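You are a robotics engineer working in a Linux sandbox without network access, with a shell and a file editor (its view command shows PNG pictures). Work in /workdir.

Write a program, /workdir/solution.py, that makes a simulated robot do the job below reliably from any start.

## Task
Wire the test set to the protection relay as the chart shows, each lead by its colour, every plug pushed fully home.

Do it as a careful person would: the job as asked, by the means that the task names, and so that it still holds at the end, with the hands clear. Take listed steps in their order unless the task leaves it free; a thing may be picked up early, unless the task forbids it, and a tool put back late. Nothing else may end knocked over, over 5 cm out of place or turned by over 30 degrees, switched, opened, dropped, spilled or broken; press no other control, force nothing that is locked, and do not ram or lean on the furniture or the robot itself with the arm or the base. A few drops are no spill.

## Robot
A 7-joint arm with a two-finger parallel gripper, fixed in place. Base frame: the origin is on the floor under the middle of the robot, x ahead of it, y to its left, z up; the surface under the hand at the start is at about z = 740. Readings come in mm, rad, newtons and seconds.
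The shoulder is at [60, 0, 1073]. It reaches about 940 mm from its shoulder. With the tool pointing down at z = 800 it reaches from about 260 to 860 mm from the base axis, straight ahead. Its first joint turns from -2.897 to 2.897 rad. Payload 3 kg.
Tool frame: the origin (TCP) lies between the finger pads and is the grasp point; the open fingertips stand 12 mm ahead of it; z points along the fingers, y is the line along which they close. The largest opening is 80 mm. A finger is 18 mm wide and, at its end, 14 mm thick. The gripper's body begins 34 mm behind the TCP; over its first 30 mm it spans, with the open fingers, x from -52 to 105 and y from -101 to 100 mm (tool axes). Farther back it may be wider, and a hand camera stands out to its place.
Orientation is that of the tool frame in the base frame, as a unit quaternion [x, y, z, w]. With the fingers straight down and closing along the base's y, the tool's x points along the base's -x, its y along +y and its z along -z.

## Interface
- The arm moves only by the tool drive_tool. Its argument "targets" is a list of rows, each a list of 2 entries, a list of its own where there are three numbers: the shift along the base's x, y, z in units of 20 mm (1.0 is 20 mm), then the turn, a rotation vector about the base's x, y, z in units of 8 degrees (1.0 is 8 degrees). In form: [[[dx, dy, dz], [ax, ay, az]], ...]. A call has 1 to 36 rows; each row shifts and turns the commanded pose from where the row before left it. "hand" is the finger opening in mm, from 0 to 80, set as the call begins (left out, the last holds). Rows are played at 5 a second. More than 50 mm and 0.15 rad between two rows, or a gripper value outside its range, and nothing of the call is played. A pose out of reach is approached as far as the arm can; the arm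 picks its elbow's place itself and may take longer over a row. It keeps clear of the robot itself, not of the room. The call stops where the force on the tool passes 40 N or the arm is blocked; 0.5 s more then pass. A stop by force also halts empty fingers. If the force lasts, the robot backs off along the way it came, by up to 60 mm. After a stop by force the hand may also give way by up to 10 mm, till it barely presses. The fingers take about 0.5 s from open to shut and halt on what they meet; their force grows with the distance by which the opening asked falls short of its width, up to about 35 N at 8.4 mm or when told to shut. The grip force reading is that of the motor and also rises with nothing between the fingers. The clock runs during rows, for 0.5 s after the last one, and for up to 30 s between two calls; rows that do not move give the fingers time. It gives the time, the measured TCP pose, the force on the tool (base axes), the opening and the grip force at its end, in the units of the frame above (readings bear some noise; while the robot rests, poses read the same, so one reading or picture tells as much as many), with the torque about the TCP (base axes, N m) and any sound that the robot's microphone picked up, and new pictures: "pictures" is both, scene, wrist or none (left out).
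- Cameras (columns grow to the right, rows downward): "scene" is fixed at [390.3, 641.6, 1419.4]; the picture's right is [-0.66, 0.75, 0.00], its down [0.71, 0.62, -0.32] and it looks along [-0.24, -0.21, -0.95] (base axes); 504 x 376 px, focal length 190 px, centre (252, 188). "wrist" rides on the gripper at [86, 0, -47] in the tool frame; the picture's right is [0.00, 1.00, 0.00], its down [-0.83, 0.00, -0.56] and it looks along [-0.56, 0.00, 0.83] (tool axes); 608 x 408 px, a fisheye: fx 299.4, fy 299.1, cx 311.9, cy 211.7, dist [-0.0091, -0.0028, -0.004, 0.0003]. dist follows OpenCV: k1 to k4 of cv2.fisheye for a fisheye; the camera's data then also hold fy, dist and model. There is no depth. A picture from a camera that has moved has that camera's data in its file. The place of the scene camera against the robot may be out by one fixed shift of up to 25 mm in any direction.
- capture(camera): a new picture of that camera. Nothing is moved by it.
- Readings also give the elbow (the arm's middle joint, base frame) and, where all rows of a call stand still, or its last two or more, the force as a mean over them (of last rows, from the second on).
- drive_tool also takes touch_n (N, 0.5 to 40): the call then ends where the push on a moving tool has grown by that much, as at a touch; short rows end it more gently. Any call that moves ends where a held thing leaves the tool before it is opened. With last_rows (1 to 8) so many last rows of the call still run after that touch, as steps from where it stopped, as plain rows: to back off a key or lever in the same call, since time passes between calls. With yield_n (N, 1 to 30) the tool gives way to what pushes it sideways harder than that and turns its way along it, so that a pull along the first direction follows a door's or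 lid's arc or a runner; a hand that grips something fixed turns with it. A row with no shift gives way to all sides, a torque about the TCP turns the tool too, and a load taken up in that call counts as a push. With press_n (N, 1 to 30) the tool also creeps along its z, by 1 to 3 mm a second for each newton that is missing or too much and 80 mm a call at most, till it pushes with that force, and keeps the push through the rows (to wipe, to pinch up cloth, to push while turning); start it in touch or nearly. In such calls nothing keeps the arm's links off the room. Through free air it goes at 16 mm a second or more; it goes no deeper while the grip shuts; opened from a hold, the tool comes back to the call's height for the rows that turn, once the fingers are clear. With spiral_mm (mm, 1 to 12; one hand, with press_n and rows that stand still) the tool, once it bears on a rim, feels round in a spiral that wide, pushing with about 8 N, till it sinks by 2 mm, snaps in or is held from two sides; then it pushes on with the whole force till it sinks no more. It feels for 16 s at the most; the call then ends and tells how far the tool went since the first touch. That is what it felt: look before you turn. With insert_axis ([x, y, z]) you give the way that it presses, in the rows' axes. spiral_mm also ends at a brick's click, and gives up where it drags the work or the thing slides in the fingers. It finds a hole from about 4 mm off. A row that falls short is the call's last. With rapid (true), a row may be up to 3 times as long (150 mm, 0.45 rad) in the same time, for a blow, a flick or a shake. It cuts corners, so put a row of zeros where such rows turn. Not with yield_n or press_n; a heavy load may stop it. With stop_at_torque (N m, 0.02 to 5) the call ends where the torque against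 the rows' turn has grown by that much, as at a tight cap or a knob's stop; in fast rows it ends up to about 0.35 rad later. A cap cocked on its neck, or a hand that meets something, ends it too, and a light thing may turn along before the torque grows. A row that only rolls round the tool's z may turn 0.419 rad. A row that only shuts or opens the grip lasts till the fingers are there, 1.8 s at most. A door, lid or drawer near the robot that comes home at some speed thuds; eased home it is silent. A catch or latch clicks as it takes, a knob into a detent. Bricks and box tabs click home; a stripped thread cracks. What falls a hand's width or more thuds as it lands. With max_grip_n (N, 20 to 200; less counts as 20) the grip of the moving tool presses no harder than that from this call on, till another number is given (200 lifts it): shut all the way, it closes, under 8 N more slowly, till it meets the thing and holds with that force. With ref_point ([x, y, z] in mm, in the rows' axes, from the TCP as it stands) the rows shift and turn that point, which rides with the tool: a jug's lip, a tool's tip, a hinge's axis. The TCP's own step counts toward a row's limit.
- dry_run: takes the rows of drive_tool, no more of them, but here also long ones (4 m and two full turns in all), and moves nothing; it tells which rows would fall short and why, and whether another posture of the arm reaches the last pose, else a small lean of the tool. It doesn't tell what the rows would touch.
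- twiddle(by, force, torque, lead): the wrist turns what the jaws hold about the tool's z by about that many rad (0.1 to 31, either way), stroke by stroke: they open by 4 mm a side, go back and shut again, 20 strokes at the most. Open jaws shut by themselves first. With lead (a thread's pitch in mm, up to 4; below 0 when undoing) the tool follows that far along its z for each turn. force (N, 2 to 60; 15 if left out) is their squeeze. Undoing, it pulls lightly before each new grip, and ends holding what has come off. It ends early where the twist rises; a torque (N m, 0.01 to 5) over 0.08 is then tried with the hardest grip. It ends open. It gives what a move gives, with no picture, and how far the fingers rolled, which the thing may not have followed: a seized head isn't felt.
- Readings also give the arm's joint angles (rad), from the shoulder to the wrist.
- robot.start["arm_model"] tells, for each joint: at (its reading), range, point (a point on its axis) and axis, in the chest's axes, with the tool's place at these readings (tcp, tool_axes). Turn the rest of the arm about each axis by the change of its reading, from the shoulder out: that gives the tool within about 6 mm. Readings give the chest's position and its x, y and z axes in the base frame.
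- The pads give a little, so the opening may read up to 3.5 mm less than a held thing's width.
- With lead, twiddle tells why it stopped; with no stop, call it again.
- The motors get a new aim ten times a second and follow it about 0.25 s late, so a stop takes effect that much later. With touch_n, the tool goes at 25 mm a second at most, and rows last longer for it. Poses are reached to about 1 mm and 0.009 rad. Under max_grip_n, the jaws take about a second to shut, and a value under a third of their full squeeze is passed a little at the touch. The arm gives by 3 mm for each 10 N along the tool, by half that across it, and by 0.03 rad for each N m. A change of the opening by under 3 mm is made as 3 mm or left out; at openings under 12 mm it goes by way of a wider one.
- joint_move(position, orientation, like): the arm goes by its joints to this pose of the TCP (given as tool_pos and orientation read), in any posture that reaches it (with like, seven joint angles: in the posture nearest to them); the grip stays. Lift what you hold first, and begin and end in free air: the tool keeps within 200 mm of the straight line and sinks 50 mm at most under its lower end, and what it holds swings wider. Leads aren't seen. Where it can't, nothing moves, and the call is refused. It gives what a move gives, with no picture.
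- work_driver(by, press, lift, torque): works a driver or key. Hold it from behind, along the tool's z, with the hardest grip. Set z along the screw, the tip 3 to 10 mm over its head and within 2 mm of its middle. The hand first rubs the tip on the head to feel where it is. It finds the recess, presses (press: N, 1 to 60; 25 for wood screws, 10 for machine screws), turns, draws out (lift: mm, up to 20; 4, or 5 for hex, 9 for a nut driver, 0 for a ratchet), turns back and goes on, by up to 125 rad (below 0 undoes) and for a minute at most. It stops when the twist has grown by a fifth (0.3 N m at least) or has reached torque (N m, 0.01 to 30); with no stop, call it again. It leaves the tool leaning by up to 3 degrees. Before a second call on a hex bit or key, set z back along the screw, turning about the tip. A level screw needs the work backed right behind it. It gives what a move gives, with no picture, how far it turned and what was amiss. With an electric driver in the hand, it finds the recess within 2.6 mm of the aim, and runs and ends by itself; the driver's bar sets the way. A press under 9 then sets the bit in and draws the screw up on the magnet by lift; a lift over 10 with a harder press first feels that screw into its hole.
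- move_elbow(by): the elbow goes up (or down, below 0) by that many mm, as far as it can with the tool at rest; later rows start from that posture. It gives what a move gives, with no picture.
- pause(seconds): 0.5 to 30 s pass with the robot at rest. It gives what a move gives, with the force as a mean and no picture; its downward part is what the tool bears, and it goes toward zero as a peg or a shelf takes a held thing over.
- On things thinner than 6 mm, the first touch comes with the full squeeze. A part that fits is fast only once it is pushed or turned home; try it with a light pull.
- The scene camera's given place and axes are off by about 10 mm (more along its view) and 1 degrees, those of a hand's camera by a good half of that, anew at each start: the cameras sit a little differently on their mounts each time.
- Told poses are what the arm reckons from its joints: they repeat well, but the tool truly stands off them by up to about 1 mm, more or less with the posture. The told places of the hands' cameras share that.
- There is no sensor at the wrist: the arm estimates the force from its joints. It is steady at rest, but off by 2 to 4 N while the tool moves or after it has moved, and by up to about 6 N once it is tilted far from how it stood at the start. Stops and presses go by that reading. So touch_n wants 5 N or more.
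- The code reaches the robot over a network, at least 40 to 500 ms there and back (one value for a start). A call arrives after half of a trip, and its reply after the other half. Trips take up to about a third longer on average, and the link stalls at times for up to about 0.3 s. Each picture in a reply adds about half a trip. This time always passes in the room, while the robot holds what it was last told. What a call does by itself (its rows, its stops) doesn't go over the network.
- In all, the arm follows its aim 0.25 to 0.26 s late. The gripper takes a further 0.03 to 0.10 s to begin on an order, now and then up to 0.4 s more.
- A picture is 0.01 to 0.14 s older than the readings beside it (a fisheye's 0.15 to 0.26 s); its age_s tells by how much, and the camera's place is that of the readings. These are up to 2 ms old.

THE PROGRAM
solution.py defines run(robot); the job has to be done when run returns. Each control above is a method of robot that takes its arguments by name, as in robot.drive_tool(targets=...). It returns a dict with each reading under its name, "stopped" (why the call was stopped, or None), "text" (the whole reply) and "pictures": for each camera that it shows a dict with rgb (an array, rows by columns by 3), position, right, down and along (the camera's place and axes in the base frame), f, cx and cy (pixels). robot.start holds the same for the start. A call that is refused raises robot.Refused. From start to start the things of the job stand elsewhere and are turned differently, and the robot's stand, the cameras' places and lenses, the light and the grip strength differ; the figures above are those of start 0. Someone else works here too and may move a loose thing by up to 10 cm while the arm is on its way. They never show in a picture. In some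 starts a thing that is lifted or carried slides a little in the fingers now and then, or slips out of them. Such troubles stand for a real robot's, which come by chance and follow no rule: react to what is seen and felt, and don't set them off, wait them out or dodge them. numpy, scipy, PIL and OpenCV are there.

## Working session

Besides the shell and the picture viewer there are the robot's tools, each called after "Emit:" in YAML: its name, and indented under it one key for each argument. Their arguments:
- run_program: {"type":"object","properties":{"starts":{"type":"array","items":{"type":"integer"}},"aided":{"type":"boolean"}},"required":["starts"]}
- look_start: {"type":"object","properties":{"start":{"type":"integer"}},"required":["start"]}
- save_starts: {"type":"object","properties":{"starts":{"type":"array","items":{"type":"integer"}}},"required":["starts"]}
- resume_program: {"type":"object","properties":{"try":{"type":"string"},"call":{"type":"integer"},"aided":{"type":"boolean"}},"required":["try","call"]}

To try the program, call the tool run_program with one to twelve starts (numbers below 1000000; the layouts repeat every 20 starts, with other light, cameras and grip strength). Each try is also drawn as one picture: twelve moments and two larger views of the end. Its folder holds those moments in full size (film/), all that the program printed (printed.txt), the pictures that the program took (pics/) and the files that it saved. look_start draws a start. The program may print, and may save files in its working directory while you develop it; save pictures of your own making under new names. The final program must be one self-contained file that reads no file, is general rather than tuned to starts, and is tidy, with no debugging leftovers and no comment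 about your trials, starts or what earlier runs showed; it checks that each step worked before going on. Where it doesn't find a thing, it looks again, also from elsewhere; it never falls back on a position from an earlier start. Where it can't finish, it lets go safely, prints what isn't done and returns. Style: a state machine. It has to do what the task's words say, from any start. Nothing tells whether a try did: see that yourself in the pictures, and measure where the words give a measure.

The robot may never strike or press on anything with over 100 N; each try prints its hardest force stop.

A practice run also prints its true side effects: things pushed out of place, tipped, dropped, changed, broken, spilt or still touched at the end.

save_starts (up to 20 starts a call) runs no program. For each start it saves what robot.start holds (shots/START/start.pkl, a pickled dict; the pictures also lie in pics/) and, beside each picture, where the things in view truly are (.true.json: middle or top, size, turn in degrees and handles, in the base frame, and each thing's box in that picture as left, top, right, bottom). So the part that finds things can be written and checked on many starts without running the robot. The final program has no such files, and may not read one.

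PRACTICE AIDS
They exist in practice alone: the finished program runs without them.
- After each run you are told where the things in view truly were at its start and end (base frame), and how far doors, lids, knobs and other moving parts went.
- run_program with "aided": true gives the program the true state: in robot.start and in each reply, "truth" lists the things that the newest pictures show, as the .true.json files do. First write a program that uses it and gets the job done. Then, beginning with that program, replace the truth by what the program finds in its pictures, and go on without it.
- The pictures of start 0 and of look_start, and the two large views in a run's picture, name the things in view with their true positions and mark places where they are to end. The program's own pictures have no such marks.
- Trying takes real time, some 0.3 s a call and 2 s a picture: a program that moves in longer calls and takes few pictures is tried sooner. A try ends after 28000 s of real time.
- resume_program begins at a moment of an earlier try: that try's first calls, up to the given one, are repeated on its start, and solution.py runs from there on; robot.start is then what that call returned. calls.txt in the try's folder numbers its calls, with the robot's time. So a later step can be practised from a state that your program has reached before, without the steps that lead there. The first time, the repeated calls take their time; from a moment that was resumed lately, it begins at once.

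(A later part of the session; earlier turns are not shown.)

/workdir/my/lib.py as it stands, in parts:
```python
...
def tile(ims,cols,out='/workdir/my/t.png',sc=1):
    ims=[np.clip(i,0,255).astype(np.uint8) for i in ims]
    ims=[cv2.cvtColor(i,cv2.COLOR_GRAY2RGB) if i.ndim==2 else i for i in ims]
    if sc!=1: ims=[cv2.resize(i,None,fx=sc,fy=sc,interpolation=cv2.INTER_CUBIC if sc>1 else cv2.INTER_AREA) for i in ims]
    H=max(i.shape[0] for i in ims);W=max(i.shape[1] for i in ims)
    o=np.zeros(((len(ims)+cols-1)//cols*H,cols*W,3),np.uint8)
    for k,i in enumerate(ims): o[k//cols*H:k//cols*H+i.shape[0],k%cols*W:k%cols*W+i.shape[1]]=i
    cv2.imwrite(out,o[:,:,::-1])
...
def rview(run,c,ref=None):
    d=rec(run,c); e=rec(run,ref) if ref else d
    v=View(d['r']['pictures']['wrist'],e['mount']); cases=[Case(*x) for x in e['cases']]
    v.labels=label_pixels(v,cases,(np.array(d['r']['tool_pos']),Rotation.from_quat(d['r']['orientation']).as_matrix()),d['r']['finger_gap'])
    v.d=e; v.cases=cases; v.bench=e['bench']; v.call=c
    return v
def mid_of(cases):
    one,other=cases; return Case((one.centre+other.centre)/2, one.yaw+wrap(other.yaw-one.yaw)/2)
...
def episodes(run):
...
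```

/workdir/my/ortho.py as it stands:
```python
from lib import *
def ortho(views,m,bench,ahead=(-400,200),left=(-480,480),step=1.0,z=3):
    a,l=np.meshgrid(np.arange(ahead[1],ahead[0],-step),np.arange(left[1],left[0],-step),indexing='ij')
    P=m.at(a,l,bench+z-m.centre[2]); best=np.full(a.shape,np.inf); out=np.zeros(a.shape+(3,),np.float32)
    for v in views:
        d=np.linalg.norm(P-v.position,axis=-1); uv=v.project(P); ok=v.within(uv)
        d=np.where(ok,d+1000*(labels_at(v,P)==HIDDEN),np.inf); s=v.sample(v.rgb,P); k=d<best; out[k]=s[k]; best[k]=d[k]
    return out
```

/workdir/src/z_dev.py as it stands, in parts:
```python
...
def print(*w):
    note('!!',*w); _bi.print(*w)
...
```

Emit:
run_program:
  starts: [6,9,14,15]

```text
start 6: the program ran to its end; ended at 1210 s after 309 calls; force stops 0; side effects: none; picture: runs/014_start6/film.png
truly, at the start (base frame, mm): red test lead middle [358.0, 177.0, 743.0]; red plug middle [450.0, 279.0, 746.0], turned -51.0 degrees; red plug middle [482.0, 256.0, 746.0], turned -54.0 degrees; yellow test lead middle [195.0, 458.0, 743.0]; yellow plug middle [293.0, 564.0, 746.0], turned -52.0 degrees; yellow plug middle [321.0, 528.0, 746.0], turned -52.0 degrees; blue test lead middle [458.0, 90.0, 745.0]; blue plug middle [496.0, 218.0, 746.0], turned -33.0 degrees; blue plug middle [553.0, 209.0, 747.0], turned -41.0 degrees; black test lead middle [266.0, 315.0, 743.0]; black plug middle [349.0, 432.0, 746.0], turned -44.0 degrees; black plug middle [381.0, 400.0, 746.0], turned -44.0 degrees; green test lead middle [481.0, 104.0, 743.0]; green plug middle [606.0, 173.0, 746.0], turned -71.0 degrees; green plug middle [622.0, 131.0, 746.0], turned -71.0 degrees; white test lead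 middle [370.0, 268.0, 744.0]
truly, at the end (base frame, mm): red test lead middle [396.0, 405.0, 772.0]; red plug middle [355.0, 560.0, 785.0], turned -45.0 degrees; red plug middle [553.0, 370.0, 785.0], turned -45.0 degrees; yellow test lead middle [435.0, 370.0, 769.0]; yellow plug middle [607.0, 316.0, 785.0], turned -46.0 degrees; yellow plug middle [382.0, 533.0, 785.0], turned -45.0 degrees; blue test lead middle [465.0, 313.0, 770.0]; blue plug middle [409.0, 507.0, 785.0], turned -45.0 degrees; blue plug middle [661.0, 262.0, 785.0], turned -46.0 degrees; black test lead middle [432.0, 356.0, 764.0]; black plug middle [436.0, 480.0, 785.0], turned -45.0 degrees; black plug middle [580.0, 343.0, 785.0], turned -45.0 degrees; green test lead middle [516.0, 309.0, 768.0]; green plug middle [688.0, 235.0, 785.0], turned -45.0 degrees; green plug middle [463.0, 453.0, 785.0], turned -45.0 degrees; white test lead middle [467.0, 335.0, 779.0]
chart: red to 1, yellow to 3, blue to 5, black to 2, green to 6, white to 4
green lead: the fingers shut to 21 mm, not on the lead alone
green lead: the hand met something on its way down
green lead: the fingers shut to 5 mm, not on the lead alone
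All six leads are wired as the chart shows, every plug home.
wall 2447

start 9: the program ran to its end; ended at 1886 s after 554 calls; force stops 1, the hardest at 40 N; side effects: none; picture: runs/014_start9/film.png
truly, at the start (base frame, mm): red test lead middle [446.0, 302.0, 743.0]; red plug middle [549.0, 393.0, 746.0], turned -60.0 degrees; red plug middle [581.0, 364.0, 746.0], turned -57.0 degrees; yellow test lead middle [340.0, 573.0, 744.0]; yellow plug middle [354.0, 714.0, 746.0], turned -17.0 degrees; yellow plug middle [399.0, 705.0, 746.0], turned -15.0 degrees; blue test lead middle [582.0, 132.0, 744.0]; blue plug middle [602.0, 274.0, 746.0], turned -16.0 degrees; blue plug middle [643.0, 261.0, 746.0], turned -22.0 degrees; black test lead middle [305.0, 491.0, 743.0]; black plug middle [440.0, 532.0, 747.0], turned -84.0 degrees; black plug middle [450.0, 490.0, 746.0], turned -80.0 degrees; green test lead middle [601.0, 104.0, 744.0]; green plug middle [696.0, 207.0, 746.0], turned -49.0 degrees; green plug middle [726.0, 179.0, 746.0], turned -51.0 degrees; white test lead middle [416.0, 357.0, 743.0]
truly, at the end (base frame, mm): red test lead middle [492.0, 469.0, 778.0]; red plug middle [541.0, 419.0, 749.0], turned 33.0 degrees; red plug middle [426.0, 631.0, 785.0], turned -45.0 degrees; yellow test lead middle [484.0, 424.0, 774.0]; yellow plug middle [453.0, 604.0, 785.0], turned -45.0 degrees; yellow plug middle [678.0, 387.0, 785.0], turned -49.0 degrees; blue test lead middle [542.0, 399.0, 778.0]; blue plug middle [480.0, 577.0, 785.0], turned -44.0 degrees; blue plug middle [729.0, 330.0, 785.0], turned -48.0 degrees; black test lead middle [510.0, 380.0, 764.0]; black plug middle [507.0, 550.0, 785.0],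 turned -45.0 degrees; black plug middle [653.0, 415.0, 785.0], turned -48.0 degrees; green test lead middle [573.0, 371.0, 779.0]; green plug middle [534.0, 523.0, 785.0], turned -48.0 degrees; green plug middle [753.0, 301.0, 785.0], turned -49.0 degrees; white test lead middle [529.0, 358.0, 764.0]
chart: red to 1, yellow to 3, blue to 5, black to 2, green to 6, white to 4
yellow lead: the hand met something on its way down
red lead: no place was found at which it can be taken
red lead: the plug did not go home
red lead: the fingers shut to 3 mm, not on the lead alone
red lead: the fingers shut to 0 mm, not on the lead alone
red lead: the fingers shut to 0 mm, not on the lead alone
red lead: the fingers shut to 0 mm, not on the lead alone
red lead: the fingers shut to 0 mm, not on the lead alone
red lead: the fingers shut to 0 mm, not on the lead alone
red lead: the fingers shut to 0 mm, not on the lead alone
red lead: the fingers shut to 0 mm, not on the lead alone
red lead: the hand met something on its way down
red lead: the fingers shut to 0 mm, not on the lead alone
red lead: the fingers shut to 0 mm, not on the lead alone
red lead: the hand met something on its way down
red lead: the fingers shut to 0 mm, not on the lead alone
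Not done: red lead at the relay
wall 4474

start 14: the program ran to its end; ended at 989 s after 268 calls; force stops 2, the hardest at 40 N; side effects: none; picture: runs/014_start14/film.png
truly, at the start (base frame, mm): red test lead middle [363.0, 167.0, 743.0]; red plug middle [475.0, 256.0, 746.0], turned -61.0 degrees; red plug middle [497.0, 217.0, 746.0], turned -61.0 degrees; yellow test lead middle [229.0, 351.0, 743.0]; yellow plug middle [314.0, 467.0, 746.0], turned -45.0 degrees; yellow plug middle [346.0, 435.0, 746.0], turned -45.0 degrees; blue test lead middle [468.0, 117.0, 743.0]; blue plug middle [582.0, 203.0, 746.0], turned -62.0 degrees; blue plug middle [604.0, 163.0, 746.0], turned -62.0 degrees; black test lead middle [283.0, 295.0, 743.0]; black plug middle [370.0, 409.0, 746.0], turned -46.0 degrees; black plug middle [401.0, 376.0, 746.0], turned -46.0 degrees; green test lead middle [565.0, 43.0, 743.0]; green plug middle [676.0, 133.0, 746.0], turned -60.0 degrees; green plug middle [699.0, 95.0, 746.0], turned -60.0 degrees; white test lead middle [424.0, 228.0, 747.0]
truly, at the end (base frame, mm): red test lead middle [408.0, 341.0, 761.0]; red plug middle [391.0, 525.0, 785.0], turned -45.0 degrees; red plug middle [590.0, 327.0, 785.0], turned -45.0 degrees; yellow test lead middle [471.0, 323.0, 767.0]; yellow plug middle [644.0, 273.0, 785.0], turned -45.0 degrees; yellow plug middle [418.0, 498.0, 785.0], turned -45.0 degrees; blue test lead middle [498.0, 280.0, 766.0]; blue plug middle [444.0, 471.0, 785.0], turned -45.0 degrees; blue plug middle [698.0, 220.0, 785.0], turned -45.0 degrees; black test lead middle [467.0, 293.0, 760.0]; black plug middle [617.0, 300.0, 785.0], turned -45.0 degrees; black plug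 middle [471.0, 444.0, 785.0], turned -45.0 degrees; green test lead middle [540.0, 231.0, 772.0]; green plug middle [726.0, 194.0, 785.0], turned -45.0 degrees; green plug middle [498.0, 418.0, 785.0], turned -45.0 degrees; white test lead middle [500.0, 236.0, 763.0]
chart: red to 1, yellow to 3, blue to 5, black to 2, green to 6, white to 4
black lead: the plug did not go home
All six leads are wired as the chart shows, every plug home.
wall 1992

start 15: the program ran to its end; ended at 1784 s after 500 calls; force stops 0; side effects: none; picture: runs/014_start15/film.png
truly, at the start (base frame, mm): red test lead middle [372.0, -176.0, 743.0]; red plug middle [512.0, -135.0, 746.0], turned -78.0 degrees; red plug middle [512.0, -180.0, 746.0], turned -85.0 degrees; yellow test lead middle [410.0, 130.0, 743.0]; yellow plug middle [546.0, 175.0, 746.0], turned -82.0 degrees; yellow plug middle [554.0, 132.0, 746.0], turned -85.0 degrees; blue test lead middle [417.0, -234.0, 743.0]; blue plug middle [558.0, -229.0, 746.0], turned -93.0 degrees; blue plug middle [557.0, -274.0, 746.0], turned -94.0 degrees; black test lead middle [394.0, 89.0, 743.0]; black plug middle [536.0, 81.0, 746.0], turned -95.0 degrees; black plug middle [529.0, 42.0, 746.0], turned -99.0 degrees; green test lead middle [405.0, -324.0, 743.0]; green plug middle [546.0, -355.0, 746.0], turned -111.0 degrees; green plug middle [529.0, -397.0, 746.0], turned -111.0 degrees; white test lead middle [347.0, -28.0, 743.0]
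truly, at the end (base frame, mm): red test lead middle [486.0, -3.0, 763.0]; red plug middle [597.0, 145.0, 785.0], turned -90.0 degrees; red plug middle [598.0, -135.0, 785.0], turned -90.0 degrees; yellow test lead middle [487.0, -53.0, 764.0]; yellow plug middle [597.0, -211.0, 785.0], turned -90.0 degrees; yellow plug middle [597.0, 107.0, 785.0], turned -90.0 degrees; blue test lead middle [508.0, -110.0, 768.0]; blue plug middle [597.0, 69.0, 785.0], turned -90.0 degrees; blue plug middle [598.0, -287.0, 785.0], turned -90.0 degrees; black test lead middle [496.0, -96.0, 771.0]; black plug middle [597.0, 31.0, 785.0], turned -90.0 degrees; black plug middle [598.0, -173.0, 785.0], turned -90.0 degrees; green test lead middle [516.0, -168.0, 766.0]; green plug middle [597.0, -325.0, 785.0], turned -90.0 degrees; green plug middle [597.0, -7.0, 785.0], turned -90.0 degrees; white test lead middle [468.0, -155.0, 766.0]
chart: red to 1, yellow to 3, blue to 5, black to 2, green to 6, white to 4
red lead: no place was found at which it can be taken
red lead: no place was found at which it can be taken
red lead: the plug did not go home
white lead: the hand met something on its way down
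black lead: the fingers shut to 0 mm, not on the lead alone
All six leads are wired as the chart shows, every plug home.
wall 5038
```

```bash
cd /workdir; cat > my/brief.py <<'EOF'
import sys,re
for run in sys.argv[1:]:
    print('=====',run); line=''
    for l in open(f'/workdir/runs/{run}/notes.txt'):
        h,b=l.rstrip().split('] ',1)
        if b in('survey','choose','look_closely','grasp','carry','insert','let_go','put_down','search','calibrate','read_chart','touch_bench'): continue
        if re.match(r'\w+\*?\(-?\d',b):
            print(line); items=re.findall(r'(\w+\*?)\((-?\d+),(-?\d+),(-?\d+),([\d.]+)\)',b)
            line=h+'] '+' '.join(f"{n[:3]}{'*' if n[-1]=='*' else ''}({a},{l},{y}{'' if float(m)>.75 else ',m'+m})" for n,a,l,y,m in items)+' '+''.join(c[0].upper() if c!='black' else 'K' for c in re.findall(r"'(\w+)'",b))+'\n    '
            continue
        b=re.sub(r'\[-?[\d.]+, -?[\d.]+, -?[\d.]+\]$','',b) if not b.startswith('STOP') else b
        b=re.sub(r'\s+',' ',b).replace('[ ','[').replace(' skew 0','').replace(' tilt 12.0','').replace(' pull 0','').replace(' gap 20 ',' ')
        line+=' | '+b
    print(line)
EOF
python3 my/brief.py 014_start15 | cut -c1-420
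```

```text
===== 014_start15
 | [-1.25 2.24 -5.55 0.3 -0.12 0.4 ] 0.15037798417485682 | !! chart: red to 1, yellow to 3, blue to 5, black to 2, green to 6, white to 4 | bench seen 741.0 felt 740.1 
[20 49s] red*(-99,-45,12) red*(-99,-90,5) yel(-57,222,5) yel(-66,265,8) blu*(-53,-183,-4) blu*(-52,-139,-3) bla*(-82,132,-10) bla*(-75,171,-5) gre(-65,-263,-21) gre(-81,-306,-21) whi(-121,43,1) whi(-122,87,1) GWYKRB
     | blue None [-52.1 -138.5 -38.3] yaw -3 pitch 0 match 0.93 along -10.0 cost 0.2 | short 0.5 gap 20.0  | shut 11.6 | to [-204. -144. -39.] 0 | left [1. 1. 26.] 11.6 
[37 118s] red*(-107,-47,3) red*(-121,-90,-0) yel(-65,265,8) yel(-57,222,4) blu(-185,-150,-21) bla*(-82,132,-9) bla*(-75,171,-5) gre(-65,-264,-21) gre(-81,-306,-21) whi(-121,42,1) whi(-122,87,2) blu(-173,-156,-18,m0.00) GWYKRB
     | red None [-120.9 -89.7 -37.9] yaw -0 pitch 1 match 0.93 along -10.0 cost 0.1 | short 1.3 gap 21.6  | shut 11.6 | to [-228. -96. -39.] 0 | left [1. -0. 25.] 11.6 
[55 189s] red(-217,-98,2) red*(-158,-51,-6) yel(-65,265,8) yel(-57,222,5) blu(-183,-152,-27) blu(-179,-154,-22,m0.68) bla*(-82,132,-9) bla*(-75,171,-5) gre(-65,-264,-21) gre(-81,-306,-21) whi(-121,42,1) whi(-122,87,2) GWYKRB
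     | black None [-74.6 171.1 -38.4] yaw -5 pitch -0 match 0.86 along -10.0 cost 0.2 | short 0.9 gap 21.4  | shut 11.6 | to [-132. 180. -39.] 0 | left [0. 0. 25.] 11.6 
[72 252s] red(-217,-98,2) red*(-158,-51,-6) yel(-57,221,6) yel(-65,265,9) blu(-183,-152,-27) blu(-179,-155,-21,m0.69) bla*(-110,138,-8) bla(-121,180,-1) gre(-64,-265,-21) gre(-80,-307,-21) whi(-121,43,1) whi(-122,87,1) GWYKRB
     | red None [-158.1 -50.5 -38.9] yaw -6 pitch -0 match 0.93 along -10.0 cost 0.2 | short 1.8 gap 21.6  | shut 11.6 | to [-240. -24. -39.] 0 | left [0. 0. 25.] 11.6 
[90 320s] red(-215,-97,-13) red(-229,-23,-10) yel(-65,265,9) yel(-57,222,6) blu(-183,-152,-28) blu(-179,-155,-21,m0.70) bla*(-109,138,-9) bla(-121,180,-1) gre(-65,-264,-21) gre(-80,-306,-21) whi(-121,42,1) whi(-122,87,1) GWYKRB
     | green None [-80.9 -306.1 -38.8] yaw -21 pitch 0 match 0.93 along -10.0 cost 0.3 | short 0.3 gap 21.4  | shut 11.6 | to [-132. -300. -39.] 0 | left [-0. 1. 26.] 11.6 
[107 381s] red(-228,-23,-10) red(-215,-96,-14) yel(-65,265,9) yel(-57,222,6) blu(-183,-152,-28) blu(-179,-155,-21,m0.70) bla*(-110,138,-8) bla(-121,180,-1) gre(-118,-304,-5) gre(-64,-265,-21) whi(-121,43,1) whi(-122,87,1) GWYKRB
     | green (4, 1) [-64.6 -264.4 -39.1] yaw -21 pitch 0 match 0.93 along -10.0 cost 0.3 | short 1.2 gap 21.4  | shut 11.6 | gap 11.6  | touch [-9.7 0. -0. ] end [0.8 0. -0. ] snap True gap 11.6 
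[126 447s] red(-215,-96,-14) red(-228,-23,-10) yel(-57,222,6) yel(-65,265,9) blu(-183,-153,-28) blu(-179,-155,-20,m0.71) bla*(-109,138,-9) bla(-121,180,-1) gre(-100,-323,-24) whi(-121,43,1) whi(-122,87,1) GWYKRB
     | green (4, 0) [-99.6 -322.5 -38.6] yaw -24 pitch -0 match 0.93 along -13.0 skew 8 gap 23 cost 1.0 | short 1.1 gap 21.4  | shut 11.6 | gap 11.6  | touch [-19.1 -0.2 -0.6] end [0.7 0.3 -0.4] snap True gap 11.6 
[139 506s] red(-228,-23,-10) red(-214,-83,-10) yel(-66,265,9) yel(-58,222,6) blu(-156,-90,2) blu(-159,-117,-5) bla*(-110,138,-9) bla(-121,180,-1) whi*(-121,43,1) whi*(-122,88,1) YKRBW
     | white None [-121.9 87.7 -37.5] yaw 1 pitch 0 match 0.88 along -10.0 cost 0.1 | short 0.9 gap 21.4  | shut 11.6 | to [-228. 120. -39.] 0 | left [-0. -0. 26.] 11.6 
[150 556s] red(-227,-23,-10) red(-214,-83,-10) yel(-66,265,9) yel(-57,222,6) blu(-155,-90,2) blu(-158,-117,-5) bla*(-110,138,-9) bla(-122,180,-1) whi(-212,125,5) whi*(-152,46,2) YKRBW
     | white None [-152.3 45.4 -37.4] yaw 2 pitch 0 match 0.89 along -10.0 cost 0.1 | short 0.8 gap 21.4  | shut 11.6 | to [-228. 72. -39.] 0 | left [0. 1. 25.] 11.6 
[162 600s] red(-227,-23,-10) red(-214,-84,-10) yel(-57,222,6) yel(-66,265,9) blu(-156,-90,2) blu(-159,-117,-5) bla*(-110,138,-8) bla(-121,180,-1) whi(-213,72,12) whi(-212,125,21) YKRBW
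     | black None [-109.5 138.2 -39.2] yaw -9 pitch 0 match 0.87 along -10.0 cost 0.2 | short 0.6 gap 21.6  | shut 11.6 | to [-144. 144. -39.] 0 | left [-0. 0. 25.] 11.6 
[173 638s] red(-227,-22,-10) red(-214,-83,-10) yel(-58,222,6) yel(-66,265,9) blu(-156,-90,2) blu(-158,-117,-5) bla(-122,180,-2) bla(-135,144,-0) whi(-213,73,12) whi(-212,125,21) YKRBW
     | yellow None [-65.5 265. -38.4] yaw 9 pitch -0 match 0.86 along -10.0 cost 0.2 | short 1.0 gap 21.4  | shut 11.6 | to [-132. 264. -39.] 0 | left [0. -0. 26.] 11.6 
[184 679s] red(-226,-22,-10) red(-214,-83,-10) yel(-71,221,4) yel(-119,265,-7) blu(-156,-90,2) blu(-158,-117,-5) bla(-135,144,-0) bla(-126,181,-4) whi(-212,125,21) whi(-212,73,13) YKRBW
     | yellow (1, 0) [-70.2 221.4 -38.4] yaw 4 pitch -0 match 0.86 along -10.0 cost 0.2 | short 0.6 gap 21.4  | shut 11.6 | gap 11.6  | touch [-17.1 0.5 -0.3] end [0.7 0.4 0.3] snap True gap 11.6 
[197 723s] red(-226,-22,-10) red(-214,-83,-10) yel(-79,288,6) blu(-156,-90,2) blu(-159,-117,-5) bla(-135,144,-0) bla(-126,181,-3) whi(-212,125,21) whi(-211,73,13) YKRBW
     | yellow (1, 1) [-78.9 287.4 -38.5] yaw 6 pitch 0 match 0.88 along -10.0 skew -8 gap 23 cost 0.5 | short 0.4 gap 21.4  | shut 11.6 | gap 11.6  | touch [-11.7 -0.1 -0.5] end [-1. -0.1 -0.2] snap True gap 11.6 
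[210 781s] red(-226,-22,-10) red(-214,-83,-10) blu(-156,-90,2) blu(-158,-117,-5) bla(-119,115,62) bla(-101,99,19) whi*(-202,53,-1) whi*(-207,40,-1) KRBW
     | white None [-207.7 40.2 -37.2] yaw -1 pitch 1 match 0.91 along -46.5 tilt 16.0 gap 13 cost 12.9 | short 4.1 gap 13.5  | shut 2.5 | to [-312. 0. -43.] 20 | left [1. -1. 15.] 2.5  | TXT out of reach, approached as far as the arm can: row 22 (row 22: joint 5, 6 at its end (1 is at the shoulder); short by 17.0 mm and 0.017 rad)
[222 829s] red(-223,-22,-7) red(-214,-83,-10) blu(-156,-90,2) blu(-158,-117,-5) bla(-119,114,61) bla(-101,97,19) whi(-201,51,3) whi(-229,-4,0) KRBW
     | black (3, 1) [-101.3 97. -38.6] yaw 19 pitch -2 match 0.91 along 21.0 skew -16 gap 22 cost 10.6 | short 1.6 gap 22.6  | shut 11.6 | to [-144. 144. -39.] 0 | left [3. -0. 26.] 11.6  | TXT heard: thud
[236 877s] red(-222,-23,-5) red(-215,-83,-10) blu(-155,-90,2) blu(-158,-117,-5) bla(-134,169,-128) bla(-131,167,-127) whi(-229,-8,1) whi(-200,48,-3) KRBW
     | black (3, 0) [-127.3 172.8 -31.2] yaw 52 pitch 2 match 0.90 along 21.0 skew -16 gap 22 cost 17.8 | short 0.6 gap 21.4  | shut 12.4 | to [-120. 228. -39.] 0 | left [-0. 1. 24.] 12.4 
[248 916s] red(-222,-22,-6) red(-214,-83,-10) blu(-156,-90,2) blu(-158,-117,-5) bla(-117,195,71) bla(-115,231,42) whi(-228,-8,-1) whi(-193,45,-6) RBWK
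     | red (0, 0) [-222.1 -22.4 -39.2] yaw -6 pitch 1 match 0.90 along -56.5 skew -0 tilt 16.0 gap 13 cost 9.9 | short 3.9 gap 12.5  | shut 2.5 | to [-312. 180. -43.] -66 | left [-0. 0. 15.] 2.4  | TXT out of reach, approached as far as the arm can: row 13 (row 13: joint 5, 6 at its end (1 is at the shoulder); short by 7.0 mm and 0.0 rad) | TXT out of reach, approached as far as the arm can: row 1 (row 1: joint 5, 6 
[264 960s] red(-285,132,-51) red(-212,-70,-13) blu(-164,-76,8) blu(-167,-100,44) bla(-115,195,71) bla(-111,232,44) whi(-196,48,-5) whi(-218,8,-8) RBWK
     | TXT out of reach, approached as far as the arm can: row 1 (row 1: joint 5, 6 at its end (1 is at the shoulder); short by 5.0 mm and 0.07 rad) | red (0, 0) [-284.6 132.4 -36.2] yaw -51 pitch -4 match 0.96 along -10.0 cost 0.6 | short 0.6 gap 20.4  | shut 11.6 | gap 11.6  | touch [-10.4 -1. -0.2] end [1.3 -0.5 1. ] snap True gap 11.6  | TXT out of reach, approached as far as the arm can: row 6 (row 6: joint 5, 6
[283 1009s] bla(-117,195,71) bla(-111,232,44) red(-479,65,-161,m0.00) RK
     | !! red lead: no place was found at which it can be taken | TXT out of reach, approached as far as the arm can: row 1 (row 1: joint 5, 6 at its end (1 is at the shoulder); short by 31.0 mm and 0.105 rad) | TXT out of reach, approached as far as the arm can: row 1 (row 1: joint 5, 6 at its end (1 is at the shoulder); short by 32.0 mm and 0.087 rad) | TXT out of reach, approached as far as the arm can: row 1 (row
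[292 1024s] blu(-155,-77,153) blu(-146,-91,-24) bla(-116,196,71) bla(-112,235,41) whi(-214,4,-9) whi(-193,44,-4) red(-477,66,-162,m0.00) RBWK
     | !! red lead: no place was found at which it can be taken | TXT out of reach, approached as far as the arm can: row 1 (row 1: joint 5, 6 at its end (1 is at the shoulder); short by 30.0 mm and 0.087 rad) | TXT out of reach, approached as far as the arm can: row 1 (row 1: joint 5, 6 at its end (1 is at the shoulder); short by 32.0 mm and 0.105 rad) | TXT out of reach, approached as far as the arm can: row 1 (row
[295 1032s] red(-195,-56,-33) blu(-147,-88,-23) blu(-160,-98,-151) bla(-115,197,71) bla(-113,234,41) whi(-214,4,-11) whi(-193,45,-4) RBWK
     | TXT out of reach, approached as far as the arm can: row 1 (row 1: joint 5, 6 at its end (1 is at the shoulder); short by 34.0 mm and 0.105 rad) | red (0, 1) [-194.9 -55.6 -38.5] yaw -33 pitch -0 match 0.93 along -10.0 cost 2.0 pull 32 | short 0.9 gap 21.4  | shut 12.0 | gap 11.7  | touch [-27.3 -0.2 0.1] end [-22.5 0.3 3. ] snap False gap 11.6  | !! red lead: the plug did not go home | to [-216. -36. -39.] 0 |
[312 1102s] red(-177,-54,-13) blu(-172,-137,-60) blu(-131,-54,-139) bla(-112,230,43) bla(-115,199,73) whi(-195,45,-4) whi(-212,7,-7) RBWK
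     | red (0, 1) [-177.1 -53.4 -37.7] yaw -13 pitch -4 match 0.92 along -7.0 skew 8 gap 23 cost 0.9 | short 0.8 gap 21.6  | shut 11.7 | gap 11.6  | touch [-17.2 -0.7 -0.1] end [0.4 0.2 0.3] snap True gap 11.6 
[325 1148s] blu(-131,-54,-140) blu(-171,-137,-60) bla(-112,230,43) bla(-115,203,-106) whi(-212,7,-7) whi(-195,45,-4) BWK
     | blue (2, 1) [-171.3 -136.7 -38.8] yaw -60 pitch 1 match 0.93 along -10.0 cost 0.7 | short 1.0 gap 21.7  | shut 11.6 | gap 11.6  | touch [-10.2 0.3 -0.3] end [0.7 0.2 -0.4] snap True gap 11.6 
[338 1195s] blu(-126,-54,-123) bla(-112,230,42) bla(-114,204,-105) whi(-213,-56,-26) whi(-194,44,-5) BWK
     | blue (2, 0) [-126.4 -54.5 -32.4] yaw -122 pitch -15 match 0.89 along -136.5 skew 136 tilt 16.0 gap 13 cost 11.0 | short 2.2 gap 12.7  | shut 2.5 | to [-228. -12. -43.] 34 | left [-0. 0. 15.] 2.5 
[352 1244s] blu(-122,-24,-63) bla(-111,230,43) bla(-114,202,-105) whi(-209,-57,-24) whi(-194,44,-4) BWK
     | blue (2, 0) [-122.4 -24.1 -34.4] yaw -63 pitch -7 match 0.83 along -96.5 skew 120 tilt 16.0 gap 13 cost 10.6 | short 1.1 gap 14.5  | shut 2.3 | to [-240. 0. -43.] 64 | left [0. -0. 15.] 2.3 
[369 1304s] bla(-111,231,41) bla(-114,203,-106) whi(-209,-57,-24) whi(-193,44,-4) blu(-134,29,-2,m0.00) BWK
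     | blue (2, 0) [-134.4 29.3 -27.5] yaw -2 pitch 0 match 0.00 along -106.5 skew 77 tilt 16.0 gap 13 cost 11.0 | short 1.3 gap 14.3  | shut 2.8 | to [-276. -36. -43.] 72 | left [0. 1. 15.] 2.8 
[380 1348s] blu(-197,-8,-2) bla(-111,231,42) bla(-114,203,-106) whi(-193,44,-5) whi(-206,-58,-25) BWK
     | blue (2, 0) [-197. -7.5 -38.1] yaw -2 pitch 0 match 0.90 along -10.0 cost 0.1 | short 1.0 gap 19.7  | shut 11.7 | gap 11.6  | touch [-18.4 -0.4 -0.1] end [-0.7 -1. -0.5] snap True gap 11.6 
[393 1397s] bla(-111,230,41) bla(-114,203,72) whi(-193,44,-5) whi(-206,-58,-25) WK
     | white (5, 1) [-205.6 -57.9 -37.9] yaw -25 pitch 0 match 0.90 along -10.0 cost 0.4 | short 1.9 gap 21.6  | shut 11.6 | gap 11.6  | touch [-16.9 -0.3 -0.4] end [1.5 0.1 0.5] snap True gap 11.6 
[406 1445s] bla(-111,230,41) bla(-114,203,-106) whi(-193,43,-4) WK
     | white (5, 0) [-193.1 43.8 -37.2] yaw -4 pitch 1 match 0.87 along -10.0 cost 3.7 pull 31 | short 10.2 gap 21.4  | !! white lead: the hand met something on its way down
[413 1473s] bla(-109,232,38) bla(-110,203,-105) whi(-186,45,59) WK
     | white (5, 0) [-185.7 45. -36.8] yaw 59 pitch -0 match 0.90 along -13.0 cost 6.3 pull 37 | short 2.9 gap 21.6  | shut 11.4 | gap 11.4  | touch [-21.6 -1. -0.6] end [-2.3 -0.3 0.6] snap True gap 11.6 
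[427 1521s] bla(-109,232,38) bla(-104,208,72) K
     | black (3, 0) [-108.9 232.2 -37. ] yaw 38 pitch -9 match 0.86 along -36.5 skew 10 tilt 16.0 gap 13 cost 9.8 | short 2.1 gap 13.5  | shut 5.0 | to [-192. 192. -43.] 36 | left [-0. -0. 15.] 5.0 
[438 1560s] bla(-169,223,57) bla(-104,206,71) K
     | black (3, 0) [-169.3 223.2 -37.4] yaw 57 pitch -4 match 0.85 along -10.0 cost 0.7 | short 0.9 gap 20.0  | shut 11.8 | gap 11.6  | touch [-12. -0.4 0.3] end [-1. -0.4 0.4] snap True gap 11.6 
[451 1606s] bla(-100,214,81) K
     | black (3, 1) [-99.8 213.9 -39.9] yaw 81 pitch 2 match 0.83 along -236.5 skew -77 tilt 16.0 gap 13 cost 18.9 | short 3.4 gap 12.7  | shut 0.0 | !! black lead: the fingers shut to 0 mm, not on the lead alone
[460 1638s] bla(-97,222,75) K
     | black (3, 1) [-96.7 221.7 -39. ] yaw 75 pitch 1 match 0.89 along -96.5 tilt 16.0 gap 13 cost 13.9 | short 2.5 gap 14.0  | shut 2.6 | to [-264. -24. -43.] 56 | left [-1. -1. 13.] 2.6 
[471 1686s] bla(-196,46,47) K
     | black (3, 1) [-195.9 46.4 -38.9] yaw 47 pitch -0 match 0.86 along -66.5 skew 10 tilt 16.0 gap 13 cost 11.0 | short 3.6 gap 13.5  | shut 2.3 | to [-264. -36. -43.] 59 | left [-0. 1. 14.] 2.3 
[482 1726s] bla(-257,18,112) K
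     | black (3, 1) [-257. 18. -39.5] yaw 112 pitch -2 match 0.85 along -10.0 cost 1.2 | short 0.6 gap 20.4  | shut 11.6 | gap 11.6  | touch [-16.9 -0.2 0.7] end [0.2 0.1 0.4] snap True gap 11.6  | relocate | top 0.99 | 0 [-0.5 1. 0. ] 0.6 | top 0.99 | 1 [0.5 0.5 0. ] -0.1 | inspect | (0, 0) -1.0 0.92 | (1, 0) -1.5 0.85 | (2, 0) -0.6 0.89 | (3, 0) -0.0 0.82 | (4, 0) 0.2 0.91 | (5, 0) 0.6 0.89 | (0, 1) 0.4 0.92 | (1, 
```

```bash
cd /workdir/my; cat > seq.py <<'EOF'
from ortho import *
# usage: seq.py run first count [step]  -> ortho of each survey
run=sys.argv[1]; a=int(sys.argv[2]); n=int(sys.argv[3]); step=float(sys.argv[4]) if len(sys.argv)>4 else 1.7
ims=[]
for ep in episodes(run)[a:a+n]:
    vs=[rview(run,c) for c in ep[-4:]] if len(ep)<=4 else [rview(run,c) for c in ep[:3]+ep[-1:]]; m=mid_of(vs[0].cases)
    im=np.ascontiguousarray(ortho(vs[:3],m,vs[0].bench,ahead=(-430,40),left=(-400,400),step=step).astype(np.uint8))
    for x in (-100,-200,-300): cv2.line(im,(0,int((40-x)/step)),(8,int((40-x)/step)),(255,0,255),1)
    cv2.putText(im,f'{ep[0]}',(3,14),0,0.5,(255,255,0),1); ims.append(im)
tile(ims,4 if step>1.5 else 3)
EOF
mv seq.py oseq.py; rm -f t.png; python3 oseq.py 014_start15 0 20
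```

```text
(no output)
```

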